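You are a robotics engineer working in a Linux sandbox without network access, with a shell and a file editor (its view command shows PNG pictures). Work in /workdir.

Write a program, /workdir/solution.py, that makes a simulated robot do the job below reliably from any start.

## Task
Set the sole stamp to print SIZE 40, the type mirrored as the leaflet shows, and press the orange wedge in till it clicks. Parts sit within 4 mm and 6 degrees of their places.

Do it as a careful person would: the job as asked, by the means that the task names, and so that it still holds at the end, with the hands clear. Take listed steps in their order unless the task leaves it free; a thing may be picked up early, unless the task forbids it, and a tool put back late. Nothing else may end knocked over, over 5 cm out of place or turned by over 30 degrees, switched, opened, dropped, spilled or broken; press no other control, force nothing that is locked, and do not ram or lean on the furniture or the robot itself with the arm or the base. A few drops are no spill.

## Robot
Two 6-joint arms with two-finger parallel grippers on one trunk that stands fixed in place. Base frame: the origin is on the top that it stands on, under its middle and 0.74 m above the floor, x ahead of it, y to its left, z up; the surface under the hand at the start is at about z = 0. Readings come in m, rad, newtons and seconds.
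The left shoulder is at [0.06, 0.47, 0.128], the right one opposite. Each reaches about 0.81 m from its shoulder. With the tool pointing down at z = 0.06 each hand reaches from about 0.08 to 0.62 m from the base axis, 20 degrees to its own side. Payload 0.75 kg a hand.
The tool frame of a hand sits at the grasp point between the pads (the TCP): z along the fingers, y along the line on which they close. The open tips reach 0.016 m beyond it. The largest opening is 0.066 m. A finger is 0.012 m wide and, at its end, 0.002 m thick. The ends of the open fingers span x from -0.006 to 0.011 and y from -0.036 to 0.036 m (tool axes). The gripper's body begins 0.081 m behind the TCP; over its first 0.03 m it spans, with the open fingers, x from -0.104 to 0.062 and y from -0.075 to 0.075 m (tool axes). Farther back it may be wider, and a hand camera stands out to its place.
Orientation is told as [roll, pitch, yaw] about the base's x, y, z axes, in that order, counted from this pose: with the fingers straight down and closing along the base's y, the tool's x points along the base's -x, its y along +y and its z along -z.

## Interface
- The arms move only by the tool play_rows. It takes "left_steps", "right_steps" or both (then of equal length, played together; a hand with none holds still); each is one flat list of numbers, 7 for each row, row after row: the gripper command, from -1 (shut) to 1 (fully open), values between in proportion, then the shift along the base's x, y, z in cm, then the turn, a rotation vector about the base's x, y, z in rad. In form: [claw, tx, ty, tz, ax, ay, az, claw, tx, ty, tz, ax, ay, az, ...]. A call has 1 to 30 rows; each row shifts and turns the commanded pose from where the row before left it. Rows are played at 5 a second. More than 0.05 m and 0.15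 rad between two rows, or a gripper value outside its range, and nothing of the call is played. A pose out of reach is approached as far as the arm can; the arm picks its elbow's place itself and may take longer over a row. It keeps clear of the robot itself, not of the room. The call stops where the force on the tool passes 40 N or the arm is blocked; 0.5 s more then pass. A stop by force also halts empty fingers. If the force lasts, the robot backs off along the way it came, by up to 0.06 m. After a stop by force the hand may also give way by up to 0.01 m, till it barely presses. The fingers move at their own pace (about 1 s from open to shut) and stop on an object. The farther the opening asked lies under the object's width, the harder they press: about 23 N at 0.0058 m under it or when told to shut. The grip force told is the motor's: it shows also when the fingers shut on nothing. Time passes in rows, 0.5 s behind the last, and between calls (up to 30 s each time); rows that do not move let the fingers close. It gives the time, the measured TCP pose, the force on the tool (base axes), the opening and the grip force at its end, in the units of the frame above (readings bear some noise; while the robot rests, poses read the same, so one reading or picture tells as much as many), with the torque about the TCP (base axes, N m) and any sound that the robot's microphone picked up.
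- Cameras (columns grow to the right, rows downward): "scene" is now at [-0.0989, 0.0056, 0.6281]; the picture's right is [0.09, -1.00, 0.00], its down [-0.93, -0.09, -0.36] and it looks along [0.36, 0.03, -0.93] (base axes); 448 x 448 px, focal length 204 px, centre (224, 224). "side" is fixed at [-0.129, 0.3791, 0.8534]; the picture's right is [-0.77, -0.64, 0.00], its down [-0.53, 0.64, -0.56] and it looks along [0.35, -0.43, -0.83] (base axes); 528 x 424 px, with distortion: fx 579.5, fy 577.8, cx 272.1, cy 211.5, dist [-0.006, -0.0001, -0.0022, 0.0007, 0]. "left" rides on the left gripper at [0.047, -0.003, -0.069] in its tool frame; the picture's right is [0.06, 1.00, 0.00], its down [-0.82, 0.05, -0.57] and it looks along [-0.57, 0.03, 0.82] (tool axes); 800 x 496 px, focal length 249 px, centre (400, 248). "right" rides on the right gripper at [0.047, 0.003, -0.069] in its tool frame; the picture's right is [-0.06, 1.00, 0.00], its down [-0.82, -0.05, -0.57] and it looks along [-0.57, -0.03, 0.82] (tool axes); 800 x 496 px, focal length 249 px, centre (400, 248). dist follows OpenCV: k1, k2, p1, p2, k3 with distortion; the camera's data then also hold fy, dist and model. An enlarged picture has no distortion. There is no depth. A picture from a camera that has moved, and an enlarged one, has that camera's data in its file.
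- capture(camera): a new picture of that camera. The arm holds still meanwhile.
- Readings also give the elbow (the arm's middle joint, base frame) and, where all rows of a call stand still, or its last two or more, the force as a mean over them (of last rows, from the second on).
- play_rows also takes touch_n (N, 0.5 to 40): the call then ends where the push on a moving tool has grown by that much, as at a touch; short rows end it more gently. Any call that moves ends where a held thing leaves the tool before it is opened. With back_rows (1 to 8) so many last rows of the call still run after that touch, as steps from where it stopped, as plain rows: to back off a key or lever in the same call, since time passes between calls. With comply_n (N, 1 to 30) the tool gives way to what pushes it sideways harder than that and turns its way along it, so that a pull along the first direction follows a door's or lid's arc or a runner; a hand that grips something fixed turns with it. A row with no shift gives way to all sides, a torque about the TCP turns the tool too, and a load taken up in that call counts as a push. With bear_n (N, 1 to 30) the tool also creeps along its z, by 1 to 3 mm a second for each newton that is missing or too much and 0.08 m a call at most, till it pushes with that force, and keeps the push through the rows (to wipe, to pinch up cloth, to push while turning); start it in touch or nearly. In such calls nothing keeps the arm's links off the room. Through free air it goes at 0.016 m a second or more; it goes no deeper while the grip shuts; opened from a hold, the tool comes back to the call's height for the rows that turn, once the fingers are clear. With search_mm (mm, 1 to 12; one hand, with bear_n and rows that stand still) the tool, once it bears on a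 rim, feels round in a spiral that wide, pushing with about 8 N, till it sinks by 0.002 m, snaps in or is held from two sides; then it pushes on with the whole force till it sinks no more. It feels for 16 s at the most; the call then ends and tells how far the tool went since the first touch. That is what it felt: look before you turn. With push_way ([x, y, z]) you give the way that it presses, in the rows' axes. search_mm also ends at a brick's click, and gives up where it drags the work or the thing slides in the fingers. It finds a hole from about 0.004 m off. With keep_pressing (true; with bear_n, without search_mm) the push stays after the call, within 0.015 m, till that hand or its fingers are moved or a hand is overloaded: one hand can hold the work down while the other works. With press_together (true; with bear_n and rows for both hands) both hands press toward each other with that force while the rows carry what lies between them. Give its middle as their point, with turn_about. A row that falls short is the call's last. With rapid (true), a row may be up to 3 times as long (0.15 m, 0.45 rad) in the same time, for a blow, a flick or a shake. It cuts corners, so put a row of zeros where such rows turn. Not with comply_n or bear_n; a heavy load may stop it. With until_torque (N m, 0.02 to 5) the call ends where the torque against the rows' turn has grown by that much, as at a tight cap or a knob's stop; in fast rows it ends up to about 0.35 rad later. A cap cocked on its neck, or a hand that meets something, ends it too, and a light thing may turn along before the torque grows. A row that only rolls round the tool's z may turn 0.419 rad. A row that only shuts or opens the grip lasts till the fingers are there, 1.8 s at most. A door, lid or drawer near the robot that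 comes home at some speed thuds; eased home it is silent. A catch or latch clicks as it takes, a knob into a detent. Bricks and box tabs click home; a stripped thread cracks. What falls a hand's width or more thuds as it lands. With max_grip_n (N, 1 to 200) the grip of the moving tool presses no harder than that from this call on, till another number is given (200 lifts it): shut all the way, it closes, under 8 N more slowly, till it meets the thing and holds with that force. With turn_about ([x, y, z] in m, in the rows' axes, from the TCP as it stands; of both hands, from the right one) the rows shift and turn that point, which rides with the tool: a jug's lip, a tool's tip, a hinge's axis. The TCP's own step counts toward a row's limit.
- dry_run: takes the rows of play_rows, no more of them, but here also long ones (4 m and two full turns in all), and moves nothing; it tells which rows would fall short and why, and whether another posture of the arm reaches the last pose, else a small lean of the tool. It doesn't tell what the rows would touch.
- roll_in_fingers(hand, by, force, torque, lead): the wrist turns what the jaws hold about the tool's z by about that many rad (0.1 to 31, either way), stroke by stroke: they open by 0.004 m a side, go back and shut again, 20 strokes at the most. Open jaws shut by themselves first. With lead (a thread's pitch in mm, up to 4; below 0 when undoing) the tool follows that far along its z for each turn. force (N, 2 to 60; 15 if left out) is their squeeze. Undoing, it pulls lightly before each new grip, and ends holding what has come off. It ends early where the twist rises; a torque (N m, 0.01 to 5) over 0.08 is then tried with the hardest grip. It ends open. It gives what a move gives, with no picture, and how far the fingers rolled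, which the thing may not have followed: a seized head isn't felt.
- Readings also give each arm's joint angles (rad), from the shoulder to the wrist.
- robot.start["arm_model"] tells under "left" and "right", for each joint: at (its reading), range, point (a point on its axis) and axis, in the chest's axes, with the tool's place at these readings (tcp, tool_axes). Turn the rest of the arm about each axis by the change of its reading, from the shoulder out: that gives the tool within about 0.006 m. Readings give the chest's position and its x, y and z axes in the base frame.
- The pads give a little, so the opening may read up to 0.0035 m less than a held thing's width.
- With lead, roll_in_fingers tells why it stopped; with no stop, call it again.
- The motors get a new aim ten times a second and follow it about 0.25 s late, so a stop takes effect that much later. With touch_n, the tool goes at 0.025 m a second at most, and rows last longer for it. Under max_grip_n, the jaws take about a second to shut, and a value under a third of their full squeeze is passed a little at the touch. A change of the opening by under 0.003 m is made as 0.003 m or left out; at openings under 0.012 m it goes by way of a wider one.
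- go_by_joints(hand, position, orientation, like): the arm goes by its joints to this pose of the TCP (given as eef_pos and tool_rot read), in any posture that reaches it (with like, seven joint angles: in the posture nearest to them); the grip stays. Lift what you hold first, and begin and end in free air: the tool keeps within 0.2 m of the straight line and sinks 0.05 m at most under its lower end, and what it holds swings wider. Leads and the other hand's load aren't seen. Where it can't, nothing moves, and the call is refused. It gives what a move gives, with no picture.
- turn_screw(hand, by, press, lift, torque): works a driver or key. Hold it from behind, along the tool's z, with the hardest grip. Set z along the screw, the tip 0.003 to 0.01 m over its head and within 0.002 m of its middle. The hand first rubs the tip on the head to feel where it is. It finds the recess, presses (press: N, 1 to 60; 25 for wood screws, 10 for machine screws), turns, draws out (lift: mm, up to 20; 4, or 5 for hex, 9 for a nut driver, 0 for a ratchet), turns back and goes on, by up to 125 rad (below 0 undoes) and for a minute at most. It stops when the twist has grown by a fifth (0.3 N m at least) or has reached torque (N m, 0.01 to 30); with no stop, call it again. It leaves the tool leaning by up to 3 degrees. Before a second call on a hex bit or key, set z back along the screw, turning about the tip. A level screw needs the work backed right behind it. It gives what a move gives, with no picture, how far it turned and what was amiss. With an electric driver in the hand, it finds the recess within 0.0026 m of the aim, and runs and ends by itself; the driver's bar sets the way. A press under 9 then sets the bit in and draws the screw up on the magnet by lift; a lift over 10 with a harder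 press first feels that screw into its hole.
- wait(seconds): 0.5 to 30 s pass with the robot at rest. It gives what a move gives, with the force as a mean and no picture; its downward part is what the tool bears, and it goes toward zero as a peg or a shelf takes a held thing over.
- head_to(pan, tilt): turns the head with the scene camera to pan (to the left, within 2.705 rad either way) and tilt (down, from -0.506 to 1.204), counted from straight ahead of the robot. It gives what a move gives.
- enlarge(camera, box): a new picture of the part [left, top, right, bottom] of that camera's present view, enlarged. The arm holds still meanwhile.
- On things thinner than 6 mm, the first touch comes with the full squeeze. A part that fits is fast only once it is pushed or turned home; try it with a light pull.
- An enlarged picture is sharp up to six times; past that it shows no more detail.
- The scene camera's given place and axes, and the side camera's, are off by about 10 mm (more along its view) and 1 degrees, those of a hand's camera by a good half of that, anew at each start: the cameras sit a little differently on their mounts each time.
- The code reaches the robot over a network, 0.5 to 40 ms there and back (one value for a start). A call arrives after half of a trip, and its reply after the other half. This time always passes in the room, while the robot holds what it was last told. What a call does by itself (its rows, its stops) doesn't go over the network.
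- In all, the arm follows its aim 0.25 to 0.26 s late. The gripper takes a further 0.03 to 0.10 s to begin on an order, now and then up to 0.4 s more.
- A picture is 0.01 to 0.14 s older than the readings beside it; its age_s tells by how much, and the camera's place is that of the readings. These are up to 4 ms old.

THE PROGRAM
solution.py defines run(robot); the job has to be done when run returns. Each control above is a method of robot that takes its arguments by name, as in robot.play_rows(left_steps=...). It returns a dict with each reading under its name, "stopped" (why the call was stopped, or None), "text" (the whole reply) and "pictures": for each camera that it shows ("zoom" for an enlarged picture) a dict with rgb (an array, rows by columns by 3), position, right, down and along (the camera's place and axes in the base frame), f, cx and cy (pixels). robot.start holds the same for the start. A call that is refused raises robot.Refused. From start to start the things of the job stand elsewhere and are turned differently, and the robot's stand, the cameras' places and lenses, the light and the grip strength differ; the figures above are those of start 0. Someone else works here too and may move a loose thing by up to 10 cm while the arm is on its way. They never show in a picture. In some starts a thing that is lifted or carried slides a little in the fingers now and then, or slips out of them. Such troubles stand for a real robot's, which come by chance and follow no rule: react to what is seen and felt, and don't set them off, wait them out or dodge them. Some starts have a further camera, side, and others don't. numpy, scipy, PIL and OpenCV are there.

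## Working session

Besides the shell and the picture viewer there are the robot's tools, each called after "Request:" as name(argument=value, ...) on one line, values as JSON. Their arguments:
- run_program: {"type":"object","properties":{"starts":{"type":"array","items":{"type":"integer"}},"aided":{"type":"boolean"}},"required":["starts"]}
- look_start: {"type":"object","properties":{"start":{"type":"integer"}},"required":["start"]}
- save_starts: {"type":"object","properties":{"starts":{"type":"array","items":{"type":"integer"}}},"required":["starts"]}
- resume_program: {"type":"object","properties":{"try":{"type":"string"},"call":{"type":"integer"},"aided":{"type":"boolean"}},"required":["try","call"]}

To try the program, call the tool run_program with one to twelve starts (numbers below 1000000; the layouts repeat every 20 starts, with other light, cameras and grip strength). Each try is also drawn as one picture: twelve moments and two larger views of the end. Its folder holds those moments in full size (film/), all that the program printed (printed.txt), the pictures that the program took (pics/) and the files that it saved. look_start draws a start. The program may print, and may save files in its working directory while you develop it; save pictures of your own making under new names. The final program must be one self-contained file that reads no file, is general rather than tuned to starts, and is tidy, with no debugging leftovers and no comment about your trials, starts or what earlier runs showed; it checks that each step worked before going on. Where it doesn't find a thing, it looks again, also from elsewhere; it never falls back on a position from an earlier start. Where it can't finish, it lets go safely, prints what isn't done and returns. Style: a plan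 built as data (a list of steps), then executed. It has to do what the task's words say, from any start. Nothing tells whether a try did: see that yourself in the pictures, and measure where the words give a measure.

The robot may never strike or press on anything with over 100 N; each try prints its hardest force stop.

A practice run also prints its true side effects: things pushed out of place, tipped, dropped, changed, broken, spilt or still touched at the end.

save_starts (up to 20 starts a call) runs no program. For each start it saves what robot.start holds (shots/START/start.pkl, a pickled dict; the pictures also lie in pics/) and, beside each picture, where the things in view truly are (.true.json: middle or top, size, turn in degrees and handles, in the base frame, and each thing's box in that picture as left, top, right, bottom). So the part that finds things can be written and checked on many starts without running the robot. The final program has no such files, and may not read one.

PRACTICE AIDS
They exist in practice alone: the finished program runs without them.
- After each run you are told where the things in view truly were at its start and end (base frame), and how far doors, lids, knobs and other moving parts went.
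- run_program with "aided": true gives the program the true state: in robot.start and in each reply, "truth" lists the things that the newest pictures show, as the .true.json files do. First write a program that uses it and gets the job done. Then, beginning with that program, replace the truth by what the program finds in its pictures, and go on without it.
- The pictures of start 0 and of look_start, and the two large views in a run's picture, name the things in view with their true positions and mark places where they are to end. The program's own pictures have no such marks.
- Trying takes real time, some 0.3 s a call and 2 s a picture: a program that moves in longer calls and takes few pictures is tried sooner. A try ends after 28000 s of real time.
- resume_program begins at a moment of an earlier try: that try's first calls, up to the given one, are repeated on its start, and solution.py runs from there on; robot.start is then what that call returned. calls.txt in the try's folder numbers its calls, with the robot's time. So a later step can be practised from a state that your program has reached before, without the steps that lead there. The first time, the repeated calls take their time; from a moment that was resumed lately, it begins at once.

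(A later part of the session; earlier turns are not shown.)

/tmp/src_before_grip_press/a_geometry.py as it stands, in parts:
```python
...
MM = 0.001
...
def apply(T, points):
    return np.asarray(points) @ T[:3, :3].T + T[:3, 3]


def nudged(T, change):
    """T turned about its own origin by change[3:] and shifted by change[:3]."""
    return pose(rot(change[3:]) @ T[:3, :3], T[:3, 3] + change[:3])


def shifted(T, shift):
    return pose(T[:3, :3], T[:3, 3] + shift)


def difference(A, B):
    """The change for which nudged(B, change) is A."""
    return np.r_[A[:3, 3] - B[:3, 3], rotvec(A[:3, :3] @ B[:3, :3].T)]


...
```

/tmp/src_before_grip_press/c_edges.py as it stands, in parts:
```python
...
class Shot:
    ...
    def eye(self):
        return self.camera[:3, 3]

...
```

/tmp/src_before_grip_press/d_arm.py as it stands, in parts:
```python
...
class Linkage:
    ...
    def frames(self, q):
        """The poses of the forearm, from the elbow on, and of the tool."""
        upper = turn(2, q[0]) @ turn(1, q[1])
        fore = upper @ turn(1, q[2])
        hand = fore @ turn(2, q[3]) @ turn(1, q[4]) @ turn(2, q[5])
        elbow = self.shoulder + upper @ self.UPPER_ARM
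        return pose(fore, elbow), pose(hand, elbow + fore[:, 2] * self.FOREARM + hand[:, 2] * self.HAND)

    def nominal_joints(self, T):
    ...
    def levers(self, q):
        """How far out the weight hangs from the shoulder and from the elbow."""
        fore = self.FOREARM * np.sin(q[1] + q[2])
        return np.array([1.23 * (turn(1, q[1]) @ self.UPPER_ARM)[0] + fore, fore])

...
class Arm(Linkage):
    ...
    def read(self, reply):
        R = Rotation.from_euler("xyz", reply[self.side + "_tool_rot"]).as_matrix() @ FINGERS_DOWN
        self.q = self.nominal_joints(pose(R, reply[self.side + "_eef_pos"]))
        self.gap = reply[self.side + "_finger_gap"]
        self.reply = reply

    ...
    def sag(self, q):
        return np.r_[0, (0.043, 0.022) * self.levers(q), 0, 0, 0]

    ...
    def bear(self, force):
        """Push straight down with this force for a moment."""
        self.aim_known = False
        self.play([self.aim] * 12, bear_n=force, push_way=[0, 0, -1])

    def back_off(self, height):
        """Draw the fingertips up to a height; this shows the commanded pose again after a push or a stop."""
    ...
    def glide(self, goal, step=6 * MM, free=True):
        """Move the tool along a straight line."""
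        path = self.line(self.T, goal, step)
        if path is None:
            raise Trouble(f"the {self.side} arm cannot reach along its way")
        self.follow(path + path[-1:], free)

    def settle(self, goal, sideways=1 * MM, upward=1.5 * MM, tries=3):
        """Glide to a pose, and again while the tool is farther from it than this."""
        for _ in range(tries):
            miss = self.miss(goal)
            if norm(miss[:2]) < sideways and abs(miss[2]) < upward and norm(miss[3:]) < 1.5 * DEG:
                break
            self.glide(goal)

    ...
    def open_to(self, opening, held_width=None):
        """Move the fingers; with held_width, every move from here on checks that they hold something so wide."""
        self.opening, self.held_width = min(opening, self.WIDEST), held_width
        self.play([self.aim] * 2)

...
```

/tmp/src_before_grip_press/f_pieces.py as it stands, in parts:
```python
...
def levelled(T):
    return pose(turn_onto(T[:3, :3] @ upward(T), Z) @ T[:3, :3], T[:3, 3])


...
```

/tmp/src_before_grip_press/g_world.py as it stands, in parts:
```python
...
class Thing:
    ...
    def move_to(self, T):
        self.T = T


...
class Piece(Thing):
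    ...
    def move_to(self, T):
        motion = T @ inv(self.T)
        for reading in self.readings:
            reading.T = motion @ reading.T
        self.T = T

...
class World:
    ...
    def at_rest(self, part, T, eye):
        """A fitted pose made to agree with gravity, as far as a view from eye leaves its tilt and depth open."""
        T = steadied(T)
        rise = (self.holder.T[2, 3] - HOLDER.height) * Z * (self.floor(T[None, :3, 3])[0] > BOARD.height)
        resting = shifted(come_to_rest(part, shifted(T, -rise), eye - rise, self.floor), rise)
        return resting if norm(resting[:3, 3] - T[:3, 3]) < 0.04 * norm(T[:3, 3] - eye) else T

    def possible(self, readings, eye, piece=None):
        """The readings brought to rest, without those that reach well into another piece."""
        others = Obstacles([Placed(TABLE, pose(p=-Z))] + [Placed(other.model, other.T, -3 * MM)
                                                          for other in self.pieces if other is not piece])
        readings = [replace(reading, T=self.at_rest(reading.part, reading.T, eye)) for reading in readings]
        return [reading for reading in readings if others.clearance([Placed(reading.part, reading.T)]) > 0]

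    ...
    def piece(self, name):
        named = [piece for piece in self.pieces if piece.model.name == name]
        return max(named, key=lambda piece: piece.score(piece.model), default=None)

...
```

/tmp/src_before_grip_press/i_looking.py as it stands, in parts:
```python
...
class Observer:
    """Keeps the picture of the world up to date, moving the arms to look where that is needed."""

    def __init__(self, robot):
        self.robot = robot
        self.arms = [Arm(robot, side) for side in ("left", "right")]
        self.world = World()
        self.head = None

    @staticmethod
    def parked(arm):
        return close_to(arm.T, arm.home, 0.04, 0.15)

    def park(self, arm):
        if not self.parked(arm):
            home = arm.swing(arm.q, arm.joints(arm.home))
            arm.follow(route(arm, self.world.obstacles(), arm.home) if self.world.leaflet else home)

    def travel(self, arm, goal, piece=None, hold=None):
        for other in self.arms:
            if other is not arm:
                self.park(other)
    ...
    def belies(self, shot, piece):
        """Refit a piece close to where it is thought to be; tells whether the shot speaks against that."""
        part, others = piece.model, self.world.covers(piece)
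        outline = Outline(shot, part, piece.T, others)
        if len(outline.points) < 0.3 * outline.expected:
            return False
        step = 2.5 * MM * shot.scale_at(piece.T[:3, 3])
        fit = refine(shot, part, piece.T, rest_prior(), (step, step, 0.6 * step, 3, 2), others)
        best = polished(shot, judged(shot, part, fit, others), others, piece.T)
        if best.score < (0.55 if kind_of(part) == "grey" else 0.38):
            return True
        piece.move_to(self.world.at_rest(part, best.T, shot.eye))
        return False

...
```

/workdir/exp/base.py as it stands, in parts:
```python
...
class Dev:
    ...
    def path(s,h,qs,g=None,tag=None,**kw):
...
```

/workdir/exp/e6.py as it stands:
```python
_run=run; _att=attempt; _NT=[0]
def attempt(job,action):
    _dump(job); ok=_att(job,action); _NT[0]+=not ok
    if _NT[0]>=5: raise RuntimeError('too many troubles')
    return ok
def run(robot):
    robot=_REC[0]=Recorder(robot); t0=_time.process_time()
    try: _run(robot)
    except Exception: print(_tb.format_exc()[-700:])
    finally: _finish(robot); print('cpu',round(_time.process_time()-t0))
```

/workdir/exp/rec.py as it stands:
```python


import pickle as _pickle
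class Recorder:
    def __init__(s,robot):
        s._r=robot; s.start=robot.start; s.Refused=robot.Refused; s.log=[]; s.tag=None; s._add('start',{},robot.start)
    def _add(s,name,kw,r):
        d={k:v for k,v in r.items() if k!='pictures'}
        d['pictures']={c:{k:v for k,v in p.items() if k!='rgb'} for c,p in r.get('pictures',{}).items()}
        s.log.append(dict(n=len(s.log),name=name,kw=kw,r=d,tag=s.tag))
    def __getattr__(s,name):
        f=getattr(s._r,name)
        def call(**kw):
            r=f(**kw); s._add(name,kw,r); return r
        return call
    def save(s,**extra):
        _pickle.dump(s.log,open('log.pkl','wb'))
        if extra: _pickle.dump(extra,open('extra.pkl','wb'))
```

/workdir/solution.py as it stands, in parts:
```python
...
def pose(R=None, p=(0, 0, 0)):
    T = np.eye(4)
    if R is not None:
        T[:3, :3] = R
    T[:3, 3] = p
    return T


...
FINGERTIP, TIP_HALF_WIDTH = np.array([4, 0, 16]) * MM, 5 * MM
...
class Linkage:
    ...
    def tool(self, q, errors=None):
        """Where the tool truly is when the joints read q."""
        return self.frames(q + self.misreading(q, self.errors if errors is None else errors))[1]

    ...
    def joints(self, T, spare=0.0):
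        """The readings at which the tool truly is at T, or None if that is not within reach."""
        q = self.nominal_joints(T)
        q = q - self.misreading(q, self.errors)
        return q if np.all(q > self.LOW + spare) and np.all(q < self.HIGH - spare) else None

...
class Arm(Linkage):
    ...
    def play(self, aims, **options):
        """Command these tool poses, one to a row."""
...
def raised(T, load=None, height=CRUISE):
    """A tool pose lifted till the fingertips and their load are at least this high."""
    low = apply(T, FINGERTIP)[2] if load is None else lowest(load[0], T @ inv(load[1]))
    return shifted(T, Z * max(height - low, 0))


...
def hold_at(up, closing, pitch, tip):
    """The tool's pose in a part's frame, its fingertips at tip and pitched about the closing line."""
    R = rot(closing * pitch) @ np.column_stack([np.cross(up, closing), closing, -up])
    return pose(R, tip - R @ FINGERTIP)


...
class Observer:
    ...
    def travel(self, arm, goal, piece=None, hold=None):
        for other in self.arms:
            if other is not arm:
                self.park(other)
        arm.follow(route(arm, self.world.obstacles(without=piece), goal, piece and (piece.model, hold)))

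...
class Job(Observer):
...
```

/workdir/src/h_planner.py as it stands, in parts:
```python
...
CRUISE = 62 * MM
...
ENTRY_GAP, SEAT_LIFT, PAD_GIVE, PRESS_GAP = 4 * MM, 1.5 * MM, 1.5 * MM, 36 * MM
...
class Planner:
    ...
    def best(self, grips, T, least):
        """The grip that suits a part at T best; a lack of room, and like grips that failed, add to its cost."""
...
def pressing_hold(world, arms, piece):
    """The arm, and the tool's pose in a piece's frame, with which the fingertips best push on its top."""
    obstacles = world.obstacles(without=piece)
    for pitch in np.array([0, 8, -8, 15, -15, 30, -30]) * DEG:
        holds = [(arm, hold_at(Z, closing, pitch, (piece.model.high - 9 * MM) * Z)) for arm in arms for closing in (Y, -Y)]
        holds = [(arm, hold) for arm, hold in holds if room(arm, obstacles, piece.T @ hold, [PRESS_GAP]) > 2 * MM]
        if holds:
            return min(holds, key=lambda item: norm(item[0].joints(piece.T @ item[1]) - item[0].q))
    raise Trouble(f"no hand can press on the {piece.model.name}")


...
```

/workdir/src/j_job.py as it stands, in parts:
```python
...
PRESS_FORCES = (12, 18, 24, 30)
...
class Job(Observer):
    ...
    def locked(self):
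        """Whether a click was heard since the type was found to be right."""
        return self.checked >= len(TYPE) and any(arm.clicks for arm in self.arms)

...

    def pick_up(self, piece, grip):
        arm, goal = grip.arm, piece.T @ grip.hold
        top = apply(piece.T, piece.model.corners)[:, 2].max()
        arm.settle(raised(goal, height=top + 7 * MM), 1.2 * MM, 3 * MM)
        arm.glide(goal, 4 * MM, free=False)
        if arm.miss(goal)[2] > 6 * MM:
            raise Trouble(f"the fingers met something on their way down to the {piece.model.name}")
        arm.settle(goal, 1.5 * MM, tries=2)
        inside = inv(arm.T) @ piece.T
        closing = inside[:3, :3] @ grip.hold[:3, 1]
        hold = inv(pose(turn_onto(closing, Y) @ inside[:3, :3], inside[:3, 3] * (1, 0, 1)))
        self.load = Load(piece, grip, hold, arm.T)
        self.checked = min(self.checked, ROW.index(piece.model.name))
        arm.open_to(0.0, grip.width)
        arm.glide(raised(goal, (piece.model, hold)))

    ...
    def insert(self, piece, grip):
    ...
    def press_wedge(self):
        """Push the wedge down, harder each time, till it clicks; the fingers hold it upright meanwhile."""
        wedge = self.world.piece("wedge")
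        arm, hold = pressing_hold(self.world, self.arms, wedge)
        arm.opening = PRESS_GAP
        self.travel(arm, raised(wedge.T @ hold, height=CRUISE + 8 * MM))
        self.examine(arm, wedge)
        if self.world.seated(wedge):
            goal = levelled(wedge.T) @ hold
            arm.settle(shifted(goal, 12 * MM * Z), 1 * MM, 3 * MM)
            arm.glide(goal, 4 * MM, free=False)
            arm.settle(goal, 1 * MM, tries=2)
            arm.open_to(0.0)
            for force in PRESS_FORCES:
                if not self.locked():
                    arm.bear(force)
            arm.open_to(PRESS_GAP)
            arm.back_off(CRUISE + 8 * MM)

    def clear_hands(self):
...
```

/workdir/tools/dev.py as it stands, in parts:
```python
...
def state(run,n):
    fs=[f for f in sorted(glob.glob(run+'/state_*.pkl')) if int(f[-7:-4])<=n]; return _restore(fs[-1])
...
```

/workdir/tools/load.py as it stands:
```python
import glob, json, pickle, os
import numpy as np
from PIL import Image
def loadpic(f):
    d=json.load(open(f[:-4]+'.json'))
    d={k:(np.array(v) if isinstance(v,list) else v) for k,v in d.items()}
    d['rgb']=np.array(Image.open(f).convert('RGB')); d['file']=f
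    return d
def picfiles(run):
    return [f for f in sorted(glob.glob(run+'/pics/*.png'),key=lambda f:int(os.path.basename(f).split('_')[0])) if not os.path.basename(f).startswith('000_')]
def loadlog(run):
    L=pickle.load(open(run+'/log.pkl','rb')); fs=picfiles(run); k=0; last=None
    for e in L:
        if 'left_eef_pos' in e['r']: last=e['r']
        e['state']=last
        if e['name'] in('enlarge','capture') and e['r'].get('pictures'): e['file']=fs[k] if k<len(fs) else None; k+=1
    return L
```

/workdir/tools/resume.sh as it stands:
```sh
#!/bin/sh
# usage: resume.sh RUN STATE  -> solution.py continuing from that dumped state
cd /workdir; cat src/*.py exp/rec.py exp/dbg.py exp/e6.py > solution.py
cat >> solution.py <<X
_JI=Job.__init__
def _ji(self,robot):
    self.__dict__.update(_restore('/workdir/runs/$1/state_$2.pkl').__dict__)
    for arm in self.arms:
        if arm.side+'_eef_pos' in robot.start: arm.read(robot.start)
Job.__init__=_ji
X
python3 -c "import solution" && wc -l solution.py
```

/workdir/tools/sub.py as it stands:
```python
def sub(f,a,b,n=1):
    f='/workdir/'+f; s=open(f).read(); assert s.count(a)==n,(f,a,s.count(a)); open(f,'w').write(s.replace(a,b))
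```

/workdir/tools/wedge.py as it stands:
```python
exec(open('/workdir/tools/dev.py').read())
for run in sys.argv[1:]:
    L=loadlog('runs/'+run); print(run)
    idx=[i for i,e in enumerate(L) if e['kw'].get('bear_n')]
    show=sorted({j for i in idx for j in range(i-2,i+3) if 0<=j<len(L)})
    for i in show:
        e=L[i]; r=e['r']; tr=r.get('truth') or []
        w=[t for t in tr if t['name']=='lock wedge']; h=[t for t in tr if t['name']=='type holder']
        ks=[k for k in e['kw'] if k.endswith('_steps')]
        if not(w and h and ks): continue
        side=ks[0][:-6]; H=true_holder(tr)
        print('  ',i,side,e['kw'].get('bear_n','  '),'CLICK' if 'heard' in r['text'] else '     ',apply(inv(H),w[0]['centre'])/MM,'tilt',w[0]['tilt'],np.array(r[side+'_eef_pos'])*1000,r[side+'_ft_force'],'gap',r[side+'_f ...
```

```bash
cd /workdir && python3 - <<'E'
import sys; sys.path.insert(0,'tools')
from sub import sub
sub('src/j_job.py','''            goal = levelled(wedge.T) @ hold
            arm.settle(shifted(goal, 12 * MM * Z), 1 * MM, 3 * MM)
            arm.glide(goal, 4 * MM, free=False)
            arm.settle(goal, 1 * MM, tries=2)
            arm.open_to(0.0)
            for force in PRESS_FORCES:
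                if not self.locked():
                    arm.bear(force)
            arm.open_to(PRESS_GAP)
            arm.back_off(CRUISE + 8 * MM)
''','''            self.reach_down(arm, levelled(wedge.T) @ hold, wedge)
            try:
                arm.open_to(0.0, wedge.model.size[1])
                for force in PRESS_FORCES:
                    if not self.locked():
                        arm.bear(force)
            finally:
                arm.open_to(PRESS_GAP)
            arm.back_off(CRUISE + 8 * MM)
''')
sub('src/j_job.py','''    def pick_up(self, piece, grip):
        arm, goal = grip.arm, piece.T @ grip.hold
        top = apply(piece.T, piece.model.corners)[:, 2].max()
''','''    @staticmethod
    def reach_down(arm, goal, piece):
        """Lower the open fingers round a piece."""
        top = apply(piece.T, piece.model.corners)[:, 2].max()
''')
sub('src/j_job.py','''        arm.settle(goal, 1.5 * MM, tries=2)
        inside =''','''        arm.settle(goal, 1.5 * MM, tries=2)

    def pick_up(self, piece, grip):
        arm, goal = grip.arm, piece.T @ grip.hold
        self.reach_down(arm, goal, piece)
        inside =''')
sub('src/i_looking.py','''        piece.move_to(self.world.at_rest(part, best.T, shot.eye))
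''','''        for reading in self.world.possible([best], shot.eye, piece):
            piece.move_to(reading.T)
''')
sub('src/h_planner.py','with which the fingertips best push on its top.','with which the fingers best grip it where it stands, to push it down.')
E
grep -n "def pressing_hold" -A3 src/h_planner.py; sh tools/resume.sh 016_start30 260
```

```text
237:def pressing_hold(world, arms, piece):
238-    """The arm, and the tool's pose in a piece's frame, with which the fingers best grip it where it stands, to push it down."""
239-    obstacles = world.obstacles(without=piece)
240-    for pitch in np.array([0, 8, -8, 15, -15, 30, -30]) * DEG:
2294 solution.py
```

Request:
resume_program(try="016_start30", call=260, aided=true)

```text
start 30: the program ran to its end; ended at 881 s after 73 calls; force stops 0; side effects: none; picture: runs/018_start30/film.png
truly, at the start (base frame, m): type holder middle [0.264, 0.0, 0.014], turned -83.0 degrees; letter z type middle [0.225, -0.337, 0.009], turned 43.0 degrees; letter s type middle [0.228, -0.262, 0.021], turned -108.0 degrees; letter e type middle [0.118, -0.197, 0.007], turned -7.0 degrees; letter i type middle [0.187, -0.098, 0.006], turned -83.0 degrees; figure four type middle [0.254, 0.346, 0.013], turned -133.0 degrees; figure nought type middle [0.306, 0.298, 0.021], turned 88.0 degrees; type spacer middle [0.263, 0.298, 0.02], turned 68.0 degrees; lock wedge middle [0.165, 0.135, 0.016], turned -38.0 degrees; stamp leaflet middle [0.469, -0.016, 0.133], turned -88.0 degrees; figure seven type middle [0.277, 0.22, 0.021], turned -90.0 degrees; letter r type middle [0.277, -0.22, 0.021], turned -90.0 degrees; figure board middle [0.235, 0.22, 0.004], turned -90.0 degrees; letter l type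 middle [0.205, -0.22, 0.021], turned -90.0 degrees; letter board middle [0.235, -0.22, 0.004], turned -90.0 degrees; figure three type middle [0.205, 0.274, 0.021], turned -90.0 degrees
truly, at the end (base frame, m): type holder middle [0.264, 0.0, 0.014], turned -83.0 degrees; letter z type middle [0.249, -0.008, 0.029], turned -83.0 degrees; letter s type middle [0.253, -0.035, 0.029], turned 97.0 degrees; letter e type middle [0.247, 0.007, 0.029], turned -83.0 degrees; letter i type middle [0.251, -0.022, 0.029], turned -83.0 degrees; figure four type middle [0.244, 0.034, 0.029], turned -83.0 degrees; figure nought type middle [0.243, 0.051, 0.029], turned -83.0 degrees; type spacer middle [0.246, 0.019, 0.028], turned -83.0 degrees; lock wedge middle [0.255, -0.054, 0.033], turned -83.0 degrees; figure three type middle [0.205, 0.274, 0.021], turned -90.0 degrees; letter l type middle [0.205, -0.22, 0.021], turned -90.0 degrees; letter r type middle [0.277, -0.22, 0.021], turned -90.0 degrees; letter board middle [0.235, -0.22, 0.004], turned -90.0 degrees; figure seven type middle [0.277, 0.22, 0.021], turned -90.0 degrees; figure board middle [0.235, 0.22, 0.004], turned -90.0 degrees; folded blue t-shirt middle [0.204, 0.788, 0.037], turned -89.0 degrees
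Done: the type is set and the wedge has clicked in.
cpu 20
```

```bash
cd /workdir && python3 tools/wedge.py 018_start30; sh tools/resume.sh 016_start44 256
```

```text
018_start30
   5 left          [51.51 -0.39  6.  ] tilt 0 [259.7 -47.8  55.4] [-4.8, 14.7, -1.6] gap 0.0361 0.1
   6 left          [51.51 -0.39  6.  ] tilt 0 [259.6 -47.7  56.2] [-4.0, 14.3, 0.5] gap 0.021 22.9
   7 left 12       [52.5  -0.51  6.  ] tilt 1 [260.1 -48.4  55.6] [0.3, 1.2, 14.1] gap 0.021 23.1
   8 left 18       [53.62  0.36  6.  ] tilt 8 [260.7 -50.6  54. ] [-0.9, 2.2, 20.3] gap 0.021 22.8
   9 left 24       [54.61  0.23  5.  ] tilt 26 [261.2 -56.1  46.9] [-2.5, 2.2, 22.7] gap 0.021 22.4
   10 left 30       [54.61  0.23  5.  ] tilt 32 [261.2 -57.5  42.3] [-0.6, 0.2, 33.4] gap 0.021 23.1
   11 left          [54.61  0.23  5.  ] tilt 31 [268.3 -56.4  42.7] [2.8, -1.2, 32.2] gap 0.0361 0.1
   12 left          [54.61  0.23  5.  ] tilt 29 [261.1 -46.3  52.7] [-3.2, 12.2, -2.9] gap 0.0361 0.0
   19 left          [54.61  0.23  5.  ] tilt 29 [260.8 -41.4  56.2] [1.6, -2.9, 1.5] gap 0.0361 0.0
   20 left          [54.61  0.23  5.  ] tilt 29 [259.3 -40.1  54.2] [-4.5, 11.8, -0.5] gap 0.0213 23.7
   21 left 12       [54.61  0.23  5.  ] tilt 29 [259.3 -41.7  53. ] [0.6, -3.2, 15.5] gap 0.0213 22.9
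   22 left 18       [54.61  0.23  5.  ] tilt 29 [259.7 -44.3  50.7] [-0.7, 1.2, 19.7] gap 0.0216 22.5
   23 left 24       [54.49 -0.76  5.  ] tilt 28 [259.7 -46.7  42.4] [-0.4, 0.1, 27.3] gap 0.021 22.9
   24 left 30       [54.49 -0.76  5.  ] tilt 28 [259.7 -46.7  42.4] [-1.6, 2.8, 32.6] gap 0.021 22.9
   25 left          [54.61  0.23  5.  ] tilt 28 [266.8 -45.5  42.6] [0.6, 3.2, 31.8] gap 0.0361 0.3
   26 left          [54.61  0.23  5.  ] tilt 29 [261.1 -37.5  54.3] [-3.2, 8.5, -1.9] gap 0.0361 0.0
   62 right          [51.51 -0.39  6.  ] tilt 0 [261.4 -58.4  56.4] [1.5, 0.9, 2.7] gap 0.0361 0.1
   63 right          [51.63  0.6   6.  ] tilt 1 [261.2 -58.7  55.7] [1.2, 2.5, 3.6] gap 0.021 22.8
   64 right 12       [51.51 -0.39  6.  ] tilt 1 [261.  -58.2  55.3] [0.6, -1.8, 14.1] gap 0.021 23.0
   65 right 18 CLICK [51.51 -0.39  5.  ] tilt 0 [260.7 -58.8  54.4] [-2.7, -5.7, 19.3] gap 0.021 23.1
   66 right          [52.5  -0.51  5.  ] tilt 0 [261.2 -58.2  43.4] [1.9, 1.9, 7.6] gap 0.0358 0.1
   67 right          [52.5  -0.51  5.  ] tilt 0 [259.2 -62.1  83.1] [0.3, -0.8, -4.0] gap 0.0361 0.1
2294 solution.py
```

Request:
resume_program(try="016_start44", call=256, aided=true)

```text
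start 44: the program ran to its end; ended at 639 s after 12 calls; force stops 0; side effects: none; picture: runs/019_start44/film.png
truly, at the start (base frame, m): type holder middle [0.317, -0.005, 0.014], turned 122.0 degrees; letter z type middle [0.452, -0.222, 0.009], turned 61.0 degrees; letter s type middle [0.416, -0.153, 0.021], turned -64.0 degrees; letter e type middle [0.302, -0.332, 0.007], turned -170.0 degrees; letter i type middle [0.286, -0.142, 0.021], turned -130.0 degrees; figure four type middle [0.305, 0.22, 0.021], turned -90.0 degrees; figure nought type middle [0.264, 0.21, 0.021], turned 61.0 degrees; type spacer middle [0.375, 0.34, 0.012], turned -44.0 degrees; lock wedge middle [0.239, 0.255, 0.012], turned -180.0 degrees; letter l type middle [0.305, -0.22, 0.021], turned -90.0 degrees; letter r type middle [0.377, -0.22, 0.021], turned -90.0 degrees; letter board middle [0.335, -0.22, 0.004], turned -90.0 degrees; figure seven type middle [0.377, 0.22, 0.021], turned -90.0 degrees; figure three type middle [0.305, 0.274, 0.021], turned -90.0 degrees; figure board middle [0.335, 0.22, 0.004], turned -90.0 degrees; stamp leaflet middle [0.591, 0.059, 0.133], turned -79.0 degrees
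truly, at the end (base frame, m): type holder middle [0.317, -0.005, 0.014], turned 122.0 degrees; letter z type middle [0.326, 0.008, 0.029], turned 122.0 degrees; letter s type middle [0.312, 0.032, 0.029], turned -58.0 degrees; letter e type middle [0.335, -0.005, 0.029], turned 122.0 degrees; letter i type middle [0.319, 0.02, 0.029], turned -58.0 degrees; figure four type middle [0.349, -0.027, 0.029], turned 122.0 degrees; figure nought type middle [0.358, -0.042, 0.029], turned 122.0 degrees; type spacer middle [0.341, -0.015, 0.028], turned -58.0 degrees; lock wedge middle [0.303, 0.048, 0.033], turned -59.0 degrees; figure three type middle [0.305, 0.274, 0.021], turned -90.0 degrees; letter l type middle [0.305, -0.22, 0.021], turned -90.0 degrees; letter board middle [0.335, -0.22, 0.004], turned -90.0 degrees; letter r type middle [0.377, -0.22, 0.021], turned -90.0 degrees; figure board middle [0.335, 0.22, 0.004], turned -90.0 degrees; figure seven type middle [0.377, 0.22, 0.021], turned -90.0 degrees; folded blue t-shirt middle [0.305, 0.788, 0.037], turned -89.0 degrees
Done: the type is set and the wedge has clicked in.
cpu 1
```

```bash
cd /workdir && python3 tools/wedge.py 019_start44; sed -n 60,135p runs/016_start32/trace.txt | cut -c1-230
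```

```text
019_start44
   4 left          [52.05  0.16  6.  ] tilt 0 [306.3  46.4  55.8] [0.6, -0.6, 2.6] gap 0.0358 0.0
   5 left          [52.9  -0.36  6.  ] tilt 0 [305.8  47.1  54. ] [-0.8, 0.3, 3.5] gap 0.0209 27.8
   6 left 12 CLICK [52.37 -1.21  5.  ] tilt 0 [306.3  47.1  52.5] [-0.8, 0.6, 14.5] gap 0.0209 28.0
   7 left          [52.37 -1.21  5.  ] tilt 0 [306.6  47.1  45.3] [0.7, -0.5, 2.5] gap 0.0358 0.0
   8 left          [52.37 -1.21  5.  ] tilt 0 [305.5  49.9  84.1] [-1.1, -1.8, -4.2] gap 0.0358 0.1
[86] PLAN 0 left slot pitch 0 tip [0. 0. 3.] open 36 cost 0.0
[89] examined 0 [ 81.8 170.4  13. ] up[0 0 1] lean0.0 hd16.8 0:z+1=0.88 S:z+1=0.05 E:z+1=-0.04 moved [ 0.9  0.6  0.   0.   0.  -3.1] ERR[ 4.8 -1.6  0. ] tilt 0/0 
[90]   settled [ 0.4 -1.   1.4  4.5 -2.8 -4.1]
[91]   contact glide miss [ 0.2  0.2  0.7  2.1 -1.3 -4.3] F [-1.2 -2.1  2.8]
[91]   settled [ 0.2  0.2  0.7  2.1 -1.3 -4.3]
[92]   gap 21.1 asked 0 force 32.5
[96]   load [ -0.1  -0.1   2.    6.6 -10.6   1.6] gap 21.0 ERR[ 4.1 -0.7  0.3] tilt 1/0 score 0.72
[96]   holder moved [-0.7 -0.2 -0.2  0.4 -3.7  0.1]
[97]   settled [-1.2 -1.7 -0.5  2.6  5.4 -3.9]
[98]   load [ 0.   0.   0.  -2.1  2.4  2.7] gap 21.0 ERR[ 4.5 -0.9  0.3] tilt 0/1 score 0.74
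[98]   holder moved [-3.9 15.2  0.1  2.5 -2.1  1.4]
[102]   settled [-0.7  1.4 -0.5  3.6  3.6  1.6]
[103]   contact glide miss [-0.  -1.3  2.9 -9.6 -1.5  1.4] F [ 0.5 -2.2  2.6]
[105]   settled [-0.3 -0.1  0.7 -0.8  0.6  1.4]
[106]   contact glide miss [-0.2 -1.1  4.1 -7.6 -1.1  2.5] F [-3.6 12.4 -1.9]
[107]   gap 32.0 asked 32 force 0.1
[109]   holder moved [-2.1  8.2  0.   0.2 -2.5 -1. ]
[109]   BELIED 0 moved [0. 0. 0. 0. 0. 0.] ERR[ 1.8 11.3 -0.1] tilt 1/0 inholder [0. 0. 1.] up[0 0 1] lean0.0 hd-0.0
[109] examined E [177.  -35.2  38.9] up[ 0 -1  0] lean0.0 hd102.8 E:y-1=0.18 E:y+1=0.18 E:y+1=0.09 moved [    4.2    -8.5    10.1   366.7 -1518.4   -22.1] ERR[-17.  101.8  17.9] tilt 90/0 
[109] inspect 0
[113]   holder moved [ 2.   0.3 -1.4 -1.5  1.6 -1.5]
[113] examined E [171.2 -39.1  37.5] up[0 1 0] lean0.0 hd102.8 E:y+1=0.31 E:y-1=0.31 R:x+1=0.30 moved [   -5.9    -3.4    -1.4     0.     -0.  -3141.6] ERR[-22.8  97.9  16.5] tilt 90/0 
[113] inspect 0
[116]   holder moved [-0.6  0.1  1.8 -1.7  3.2  2. ]
[116] examined 0 [178.  -37.7  30.9] up[0 1 0] lean0.0 hd-75.7 0:y+1=0.26 E:y+1=0.14 E:y-1=0.14 moved [    3.9     0.7    -6.6     0.     -0.  -3122. ] ERR[7.  0.3 1.9] tilt 90/0 
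[116] inspect 0
[119]   holder moved [ 0.1  0.9 -1.1  2.7 -0.3 -1.4]
[119] TROUBLE the 0 is not where it was
[119] LETGO None
[121]   holder moved [  5.2 -24.4   0.7  -2.6   3.9  -1.2]
[122]   survey 0 [176.1 -38.1  29. ] up[0 0 1] lean0.0 hd102.8 0:z+1=0.90 S:z+1=0.20 E:z+1=0.12 True ERR[ 5.1 -0.1  0. ] tilt 0/0
[122] PLAN 0 left slot pitch 0 tip [0. 0. 3.] open 36 cost 1.0
[125]   holder moved [-0.5 -0.5 -0.3  2.3 -3.5  1.8]
[125] examined 0 [175.8 -38.4  28.7] up[0 0 1] lean0.0 hd102.7 0:z+1=0.80 0:z-1=-0.03 S:z+1=-0.03 moved [ 0.2  0.2  0.1 -2.3  3.5 -3. ] ERR[ 4.8 -0.4 -0.3] tilt 0/0 inholder [12.4  0.2  1.1] up[0 0 1] lean0.2 hd-1.6
[127]   settled [ 0.2  0.2  1.   1.5  3.1 -1.7]
[128]   contact glide miss [ 0.9 -0.5 -1.5  3.4 -1.5 -1. ] F [ 0.7 -1.6  2.8]
[128]   settled [ 0.9 -0.5 -1.5  3.4 -1.5 -1. ]
[129]   gap 21.0 asked 0 force 33.0
[132]   load [-0.4  0.1 -1.6 -5.9 -6.3 -2.8] gap 21.0 ERR[ 4.  -0.5  0.2] tilt 1/0 score 0.67
[132]   holder moved [-0.2 -0.   0.1 -0.6 -3.1  0. ]
[133]   settled [ 0.4  0.   0.4 -6.6 -4.3  0.2]
[134]   load [-0.   0.  -0.  -0.1  1.9 -2.4] gap 21.0 ERR[ 4.1 -0.5  0.2] tilt 1/0 score 0.75
[134]   holder moved [-0.1  0.1  0.1  0.  -1.1  0.6]
[134]   settled [ 0.4 -0.1  0.3 -4.8 -2.8  1.9]
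[135]   contact glide miss [ 0.3 -0.1 -0.3 -1.8 -2.2 -0.2] F [-1.2  1.6  1.6]
[135]   settled [ 0.3 -0.1 -0.3 -1.8 -2.2 -0.2]
[136]   contact glide miss [-0.2  2.3  0.1  7.9  0.  -0.1] F [-4.4 17.9 -0.7]
[137]   gap 32.0 asked 32 force 0.0
[139]   holder moved [-0.2  0.1  0.4  2.5 -0.3  1.3]
[139]   kept 0 moved [-0.   1.8  0.1 -4.3  8.1 -1.1] ERR[ 4.6 -1.   0.3] tilt 0/0 inholder [ 2.  -0.4  1.1] up[0 0 1] lean0.5 hd-0.1
[139] PLAN 4 left down [200. 384.  13.] up[0 0 1] lean0.0 hd118.0 pitch 15 tip [0. 0. 3.] open 36 cost 1.0
[141] examined 4 [199.3 360.1  13. ] up[0 0 1] lean0.0 hd87.5 4:z+1=0.70 3:z-1=-0.25 3:z-1=-0.25 moved [-0.2  0.1 -0.  -0.  -0.  -8. ] ERR[ 6.3 -0.9  0. ] tilt 0/0 
[141]   kept spacer moved [-0.5 -0.5  0.   0.  -0.   0.7] ERR[ 6.6 -1.3  0. ] tilt 90/90 
[142]   settled [ 1.1  0.4 -2.1 10.5  4.5  3.3]
[143]   contact glide miss [-0.3 -1.1 -0.5  9.8  2.2 -2.6] F [1.9 0.  2.9]
[143]   settled [-0.3 -1.1 -0.5  9.8  2.2 -2.6]
[144]   gap 21.2 asked 0 force 33.3
[147]   load [-0.8  0.2  0.7 -1.3  5.8  7.6] gap 21.2 ERR[ 6.3 -0.5 -1.6] tilt 1/1 score 0.60
[148]   settled [ 1.   0.5 -0.9  0.9  1.5  5.5]
[149]   contact glide miss [-0.5 -1.5  0.8  0.1 -3.8 -0.9] F [1.5 0.2 1.8]
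[150]   gap 36.2 asked 36 force 0.0
[151] PLAN 4 left slot pitch 10 tip [3. 0. 3.] open 36 cost 1.6
[153] examined 4 [199.1 383.1  13. ] up[0 0 1] lean0.0 hd118.3 4:z+1=0.60 4:z-1=-0.21 4:z-1=-0.21 moved [-0.3  0.6  0.   0.   0.   5.2] ERR[6.1 0.1 0. ] tilt 0/0 
[153]   kept spacer moved [ 0.3  0.3 -0.  -0.   0.   6.4] ERR[ 6.9 -1.   0. ] tilt 90/90 
[155]   settled [-0.3 -0.8  0.2  2.5  2.5  4.5]
[156]   contact glide miss [-0.7 -0.7 -2.4  7.5  3.3 -5.1] F [ 0.7 -0.9  3.1]
[158]   settled [ 0.6 -1.1 -0.2 -2.9 -0.1 -2.8]
[159]   gap 21.1 asked 0 force 33.5
[162]   load [-0.6  0.2  1.7  5.4  5.2  0.1] gap 21.1 ERR[ 5.  -0.4 -1. ] tilt 1/1 score 0.70
[162]   holder moved [ 0.3 -0.1 -0.6 -0.7 -0.9 -3.4]
[164]   settled [ 0.7 -0.4  1.8  0.6  1.   5.3]
[165]   load [ 0.   0.  -0.  -2.4 -0.7 -1.9] gap 21.1 ERR[ 4.7 -0.4 -1.5] tilt 1/1 score 0.72
[165]   holder moved [-0.   0.1  0.1 -1.3  0.7  2.4]
[165]   settled [ 0.7 -0.5  1.7  1.9 -2.5  4.4]
[166]   contact glide miss [-0.1  0.1 -1.3  2.  -2.7 -4.8] F [ 0.7 -5.   0.6]
[166]   settled [-0.1  0.1 -1.3  2.  -2.7 -4.8]
```

```bash
cd /workdir; cat tools/lags.py; cat > /tmp/k.py <<'E'
exec(open('/workdir/tools/dev.py').read())
def jac(arm,q):
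    T=arm.frames(q)[1]
    return np.array([difference(arm.frames(q+1e-6*e)[1],T)/1e-6 for e in np.eye(6)]).T
for run in ['016_start29','016_start30','016_start36','016_start44']:
    L=loadlog('runs/'+run); job=state('runs/'+run,0)
    for arm in job.arms:
        aim=arm.aim.copy(); rows=[]
        for e in L:
            st=e['kw'].get(arm.side+'_steps')
            if st is None: continue
            if e['kw'].get('bear_n') or e['r']['stopped']: break
            for r in np.reshape(st,(-1,7)): aim=nudged(aim,np.r_[r[1:4]/100,r[4:]])
            arm.read(e['r']); w=np.r_[e['r'][arm.side+'_ft_force'],e['r'][arm.side+'_ft_torque']]
            tau=-jac(arm,arm.q).T@w
            d=arm.nominal_joints(aim)-arm.q+arm.sag(arm.q)
            rows.append(np.r_[tau,d,arm.levers(arm.q)])
        R=np.array(rows); out=[]
        for j in range(6):
            A=np.column_stack([R[:,j],np.ones(len(R))]+([R[:,12+j-1]] if j in(1,2) else []))
            c=np.linalg.lstsq(A,R[:,6+j],rcond=None)[0]; res=R[:,6+j]-A@c
            out.append(f'K{j}={1/c[0]:.0f} (res {res.std()*1000:.1f}, tau sd {R[:,j].std():.2f})')
        print(run,arm.side,len(R),' '.join(out))
E
python3 /tmp/k.py
```

```text
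exec(open('/workdir/tools/dev.py').read())
np.set_printoptions(precision=1)
def aims(run):
    L=loadlog('runs/'+run); job=state('runs/'+run,0); out=[]
    for e in L[1:]:
        k=[k for k in e['kw'] if k.endswith('_steps')]
        if not k: continue
        if e['kw'].get('bear_n') or e['r']['stopped']: break
        arm=job.arms[k[0].startswith('right')]; q0=arm.q; arm.read(e['r']); rows=np.array(e['kw'][k[0]]).reshape(-1,7)
        a0=arm.nominal_joints(arm.aim)
        for r in rows: arm.aim=nudged(arm.aim,np.r_[r[1:4]/100,r[4:]])
        a=arm.nominal_joints(arm.aim)
        out.append(dict(n=e['n'],side=arm.side,rows=len(rows),q0=q0,q=arm.q,a0=a0,a=a,lag=a+arm.sag(arm.q)-arm.q,t=e['r']['clock']))
    return out
if __name__=='__main__':
  for o in aims(sys.argv[1]):
    if int(sys.argv[2])<=o['n']<=int(sys.argv[3]): print(o['n'],o['rows'],'t',o['t'],'daim',(o['a']-o['a0'])*1000,'dq',(o['q']-o['q0'])*1000,'lag',o['lag']*1000)
016_start29 left 129 K0=160 (res 4.9, tau sd 0.41) K1=519 (res 9.7, tau sd 1.25) K2=391 (res 6.8, tau sd 2.13) K3=298 (res 6.3, tau sd 0.24) K4=16149 (res 5.0, tau sd 1.47) K5=18 (res 8.7, tau sd 0.09)
016_start29 right 130 K0=278 (res 6.5, tau sd 0.51) K1=252 (res 9.1, tau sd 1.29) K2=308 (res 5.6, tau sd 1.95) K3=-724 (res 5.2, tau sd 0.25) K4=-7981 (res 5.7, tau sd 1.29) K5=15 (res 6.0, tau sd 0.07)
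016_start30 left 80 K0=156 (res 6.1, tau sd 0.37) K1=564 (res 10.2, tau sd 1.17) K2=314 (res 7.4, tau sd 2.13) K3=479 (res 4.2, tau sd 0.23) K4=2093 (res 6.5, tau sd 1.41) K5=16 (res 5.0, tau sd 0.08)
016_start30 right 122 K0=104 (res 6.2, tau sd 0.39) K1=251 (res 8.3, tau sd 1.00) K2=391 (res 6.4, tau sd 1.79) K3=-601 (res 4.1, tau sd 0.27) K4=553 (res 6.1, tau sd 1.13) K5=20 (res 7.1, tau sd 0.10)
016_start36 left 109 K0=97 (res 4.8, tau sd 0.34) K1=270 (res 7.9, tau sd 1.14) K2=255 (res 6.1, tau sd 1.82) K3=-368 (res 3.6, tau sd 0.22) K4=2207 (res 5.9, tau sd 1.02) K5=19 (res 4.6, tau sd 0.08)
016_start36 right 73 K0=419 (res 5.3, tau sd 0.38) K1=284 (res 10.3, tau sd 1.23) K2=323 (res 5.6, tau sd 2.24) K3=-547 (res 3.6, tau sd 0.20) K4=-1876 (res 5.5, tau sd 1.49) K5=18 (res 5.7, tau sd 0.08)
016_start44 left 95 K0=351 (res 4.5, tau sd 0.30) K1=281 (res 9.8, tau sd 1.18) K2=308 (res 7.6, tau sd 2.04) K3=-297 (res 4.9, tau sd 0.17) K4=2524 (res 7.4, tau sd 1.42) K5=18 (res 5.0, tau sd 0.07)
016_start44 right 101 K0=250 (res 4.7, tau sd 0.40) K1=325 (res 10.5, tau sd 1.34) K2=341 (res 8.0, tau sd 1.97) K3=-413 (res 4.7, tau sd 0.20) K4=17784 (res 6.1, tau sd 1.45) K5=21 (res 5.4, tau sd 0.08)
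```

```bash
cd /workdir && sh tools/resume.sh 016_start30 260 && cat >> solution.py <<'E'
def jac(arm,q):
    T=arm.frames(q)[1]
    return np.array([difference(arm.frames(q+1e-6*e)[1],T)/1e-6 for e in np.eye(6)]).T
def _run(robot):
    np.set_printoptions(precision=2,suppress=True,linewidth=220)
    job=Job(robot); w=job.world
    for arm in job.arms:
        wedge=w.piece('wedge')
        holds=[w.holder.T@hold_at(Z,c,0,np.array([0.074,0,0])) for c in (Y,-Y)]
        goal=min([T for T in holds if arm.joints(T,0.1) is not None],key=lambda T:abs(arm.joints(T)[5]))
        arm.opening=14*MM
        job.travel(arm,raised(goal))
        arm.settle(shifted(goal,4*MM*Z)); arm.glide(shifted(goal,-1.5*MM*Z),3*MM,free=False)
        q0=arm.q; a0=arm.nominal_joints(arm.aim); J=jac(arm,q0)
        def wr(): return np.r_[arm.reply[arm.side+'_ft_force'],arm.reply[arm.side+'_ft_torque']]
        w0=wr(); print(arm.side,'q',q0,'w0',w0,'Jz',J[2])
        last=a0
        for F in (8,16,24,30,16,0):
            a=a0-J[2]*F/np.array([50,300,300,20,40,20])
            arm.play([arm.frames(last+(a-last)*s)[1] for s in (0.25,0.5,0.75,1,1,1,1)]); last=a
            print(F,'dq',(arm.q-q0)*1e3,'lag',(a-a0-(arm.q-q0))*1e3,'tau',-J.T@(wr()-w0),'w',wr(),'dT',difference(arm.tool(arm.q)@pose(p=FINGERTIP),arm.tool(q0)@pose(p=FINGERTIP))[:3]*1e3)
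        arm.glide(raised(goal))
E
```

```text
2294 solution.py
```

Request:
resume_program(try="016_start30", call=260, aided=true)

```text
start 30: the program ran to its end; ended at 689 s after 0 calls; force stops 0; side effects: none; picture: runs/020_start30/film.png
truly, at the start (base frame, m): type holder middle [0.264, 0.0, 0.014], turned -83.0 degrees; letter z type middle [0.225, -0.337, 0.009], turned 43.0 degrees; letter s type middle [0.228, -0.262, 0.021], turned -108.0 degrees; letter e type middle [0.118, -0.197, 0.007], turned -7.0 degrees; letter i type middle [0.187, -0.098, 0.006], turned -83.0 degrees; figure four type middle [0.254, 0.346, 0.013], turned -133.0 degrees; figure nought type middle [0.306, 0.298, 0.021], turned 88.0 degrees; type spacer middle [0.263, 0.298, 0.02], turned 68.0 degrees; lock wedge middle [0.165, 0.135, 0.016], turned -38.0 degrees; stamp leaflet middle [0.469, -0.016, 0.133], turned -88.0 degrees; figure seven type middle [0.277, 0.22, 0.021], turned -90.0 degrees; letter r type middle [0.277, -0.22, 0.021], turned -90.0 degrees; figure board middle [0.235, 0.22, 0.004], turned -90.0 degrees; letter l type middle [0.205, -0.22, 0.021], turned -90.0 degrees; letter board middle [0.235, -0.22, 0.004], turned -90.0 degrees; figure three type middle [0.205, 0.274, 0.021], turned -90.0 degrees
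truly, at the end (base frame, m): type holder middle [0.264, 0.0, 0.014], turned -83.0 degrees; letter z type middle [0.249, -0.008, 0.029], turned -83.0 degrees; letter s type middle [0.253, -0.035, 0.029], turned 97.0 degrees; letter e type middle [0.247, 0.008, 0.029], turned -83.0 degrees; letter i type middle [0.251, -0.022, 0.029], turned -83.0 degrees; figure four type middle [0.244, 0.034, 0.029], turned -83.0 degrees; figure nought type middle [0.243, 0.051, 0.029], turned -83.0 degrees; type spacer middle [0.246, 0.019, 0.028], turned -83.0 degrees; lock wedge middle [0.255, -0.053, 0.034], turned 97.0 degrees; letter r type middle [0.277, -0.22, 0.021], turned -90.0 degrees; letter l type middle [0.205, -0.22, 0.021], turned -90.0 degrees; letter board middle [0.235, -0.22, 0.004], turned -90.0 degrees; stamp leaflet middle [0.469, -0.016, 0.133], turned -88.0 degrees; figure seven type middle [0.277, 0.22, 0.021], turned -90.0 degrees; figure board middle [0.235, 0.22, 0.004], turned -90.0 degrees; figure three type middle [0.205, 0.274, 0.021], turned -90.0 degrees
Traceback (most recent call last):
  File "solution.py", line 2286, in run
    try: _run(robot)
         ~~~~^^^^^^^
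  File "solution.py", line 2304, in _run
    goal=min([T for T in holds if arm.joints(T,0.1) is not None],key=lambda T:abs(arm.joints(T)[5]))
ValueError: min() iterable argument is empty

cpu 0
```

```bash
cd /workdir && sed -i 's/np.array(\[0.074,0,0\])/np.array([0.074*(1 if arm.side=="right" else -1),0,0])/; s/arm.joints(T,0.1) is not None/arm.joints(T,0.02) is not None/' solution.py && tail -20 solution.py | head -8
```

```text
    return np.array([difference(arm.frames(q+1e-6*e)[1],T)/1e-6 for e in np.eye(6)]).T
def _run(robot):
    np.set_printoptions(precision=2,suppress=True,linewidth=220)
    job=Job(robot); w=job.world
    for arm in job.arms:
        wedge=w.piece('wedge')
        holds=[w.holder.T@hold_at(Z,c,0,np.array([0.074*(1 if arm.side=="right" else -1),0,0])) for c in (Y,-Y)]
        goal=min([T for T in holds if arm.joints(T,0.02) is not None],key=lambda T:abs(arm.joints(T)[5]))
```

Request:
resume_program(try="016_start30", call=260, aided=true)

```text
start 30: the program ran to its end; ended at 747 s after 23 calls; force stops 0; side effects: none; picture: runs/021_start30/film.png
truly, at the start (base frame, m): type holder middle [0.264, 0.0, 0.014], turned -83.0 degrees; letter z type middle [0.225, -0.337, 0.009], turned 43.0 degrees; letter s type middle [0.228, -0.262, 0.021], turned -108.0 degrees; letter e type middle [0.118, -0.197, 0.007], turned -7.0 degrees; letter i type middle [0.187, -0.098, 0.006], turned -83.0 degrees; figure four type middle [0.254, 0.346, 0.013], turned -133.0 degrees; figure nought type middle [0.306, 0.298, 0.021], turned 88.0 degrees; type spacer middle [0.263, 0.298, 0.02], turned 68.0 degrees; lock wedge middle [0.165, 0.135, 0.016], turned -38.0 degrees; stamp leaflet middle [0.469, -0.016, 0.133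], turned -88.0 degrees; figure seven type middle [0.277, 0.22, 0.021], turned -90.0 degrees; letter r type middle [0.277, -0.22, 0.021], turned -90.0 degrees; figure board middle [0.235, 0.22, 0.004], turned -90.0 degrees; letter l type middle [0.205, -0.22, 0.021], turned -90.0 degrees; letter board middle [0.235, -0.22, 0.004], turned -90.0 degrees; figure three type middle [0.205, 0.274, 0.021], turned -90.0 degrees
truly, at the end (base frame, m): type holder middle [0.264, 0.0, 0.014], turned -83.0 degrees; letter z type middle [0.249, -0.008, 0.029], turned -83.0 degrees; letter s type middle [0.253, -0.035, 0.029], turned 97.0 degrees; letter e type middle [0.247, 0.008, 0.029], turned -83.0 degrees; letter i type middle [0.251, -0.022, 0.029], turned -83.0 degrees; figure four type middle [0.244, 0.034, 0.029], turned -83.0 degrees; figure nought type middle [0.243, 0.051, 0.029], turned -83.0 degrees; type spacer middle [0.246, 0.019, 0.028], turned -83.0 degrees; lock wedge middle [0.255, -0.053, 0.034], turned 97.0 degrees; letter r type middle [0.277, -0.22, 0.021], turned -90.0 degrees; letter board middle [0.235, -0.22, 0.004], turned -90.0 degrees; letter l type middle [0.205, -0.22, 0.021], turned -90.0 degrees; stamp leaflet middle [0.469, -0.016, 0.133], turned -88.0 degrees; figure three type middle [0.205, 0.274, 0.021], turned -90.0 degrees; figure seven type middle [0.277, 0.22, 0.021], turned -90.0 degrees; figure board middle [0.235, 0.22, 0.004], turned -90.0 degrees
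  0.3 ] w0 [-0.4   0.2   7.3   0.04 -0.03  0.1 ] Jz [ 0.   -0.44 -0.26  0.01  0.01  0.  ]
8 dq [ 0.09 -0.27  0.45  0.01 -0.18  0.08] lag [-0.09 12.03  6.55 -2.47 -0.99 -0.08] tau [-0.26  2.45  0.59 -0.3  -0.56 -0.1 ] w [-1.    3.5  13.2  -0.04 -0.16 -0.01] dT [-0.   0.1 -0. ]
16 dq [ 0.09 -0.42  0.32  0.    0.09  0.09] lag [-0.09 23.93 13.68 -4.93 -2.44 -0.09] tau [ 0.26  4.78  1.64 -0.13 -0.82 -0.1 ] w [-2.6   4.1  18.7  -0.03 -0.19 -0.01] dT [-0.   0.1  0.1]
24 dq [ 0.41 -0.53  0.5  -0.05  0.08 -1.56] lag [-0.41 35.8  20.51 -7.34 -3.59  1.56] tau [-0.31  9.13  5.32 -0.51 -0.28 -0.08] w [ 0.3   0.8  28.3   0.22 -0.18  0.02] dT [0.09 0.2  0.1 ]
30 dq [ 1.06 -0.3   0.09 -2.14  0.82 -0.03] lag [-1.06 44.39 26.17 -7.1  -5.22  0.03] tau [-0.79  9.3   3.44 -0.61 -1.51 -0.03] w [-1.9   7.9  29.5  -0.03 -0.26  0.06] dT [-0.03  0.18  0.11]
16 dq [ 0.97 -0.03 -0.36 -2.15  1.   -0.12] lag [-0.97 23.54 14.37 -2.78 -3.35  0.12] tau [-0.26  4.92  1.71 -0.33 -0.83 -0.07] w [-1.6   4.6  19.   -0.04 -0.2   0.02] dT [-0.03  0.08  0.11]
0 dq [ 0.88  0.39 -0.68 -2.15  0.91 -0.21] lag [-0.88 -0.39  0.68  2.15 -0.91  0.21] tau [ 0.25 -0.29 -0.5  -0.04 -0.13 -0.12] w [-1.2   1.3   6.6  -0.06 -0.12 -0.03] dT [-0.03 -0.02  0.01]
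right q [ 1.12  0.43  1.6  -0.06  1.13 -0.62] w0 [-0.2   1.9  11.7  -0.34 -0.04 -0.1 ] Jz [ 0.   -0.45 -0.27 -0.01  0.    0.  ]
8 dq [-1.79 -2.35  3.73  4.05 -4.96 -3.27] lag [ 1.79 14.23  3.36  0.15  4.31  3.27] tau [ 0.1   2.63  1.03  0.03 -0.38 -0.05] w [-1.    0.1  17.9  -0.3  -0.04 -0.15] dT [0.02 0.01 0.04]
16 dq [-2.96 -4.7   7.15  6.59 -9.35 -5.35] lag [ 2.96 28.45  7.03  1.8   8.04  5.35] tau [ 0.16  5.99  2.75  0.12 -0.63 -0.09] w [-1.4  -0.8  25.7  -0.34 -0.06 -0.19] dT [ 0.05 -0.02  0.16]
24 dq [-4.04 -4.76  7.16  9.03 -9.   -7.46] lag [ 4.04 40.39 14.11  3.54  7.04  7.46] tau [ 0.28  8.16  3.81  0.24 -0.81 -0.12] w [-1.6  -1.6  30.7  -0.36 -0.11 -0.22] dT [ 0.03 -0.08  0.19]
30 dq [-5.03 -4.63  6.5  11.51 -8.06 -7.53] lag [ 5.03 49.17 20.09  4.21  5.61  7.53] tau [ 0.42  9.42  2.83  0.43 -1.82  0.02] w [-4.   -7.8  34.1  -0.09 -0.28 -0.06] dT [-0.   -0.04  0.31]
16 dq [-4.93 -4.22  6.18 11.51 -8.15 -7.42] lag [ 4.93 27.97  8.   -3.13  6.85  7.42] tau [-0.22  4.71  0.62 -0.06 -1.35 -0.06] w [-4.5  -5.2  23.1  -0.05 -0.21 -0.14] dT [0.   0.06 0.21]
0 dq [-4.49 -2.77  4.19 10.21 -6.07 -8.5 ] lag [  4.49   2.77  -4.19 -10.21   6.07   8.5 ] tau [ 0.02 -0.5  -1.24 -0.2  -0.62 -0.04] w [-1.8  -1.1  11.1  -0.23  0.07 -0.14] dT [0.1  0.12 0.1 ]
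cpu 1
```

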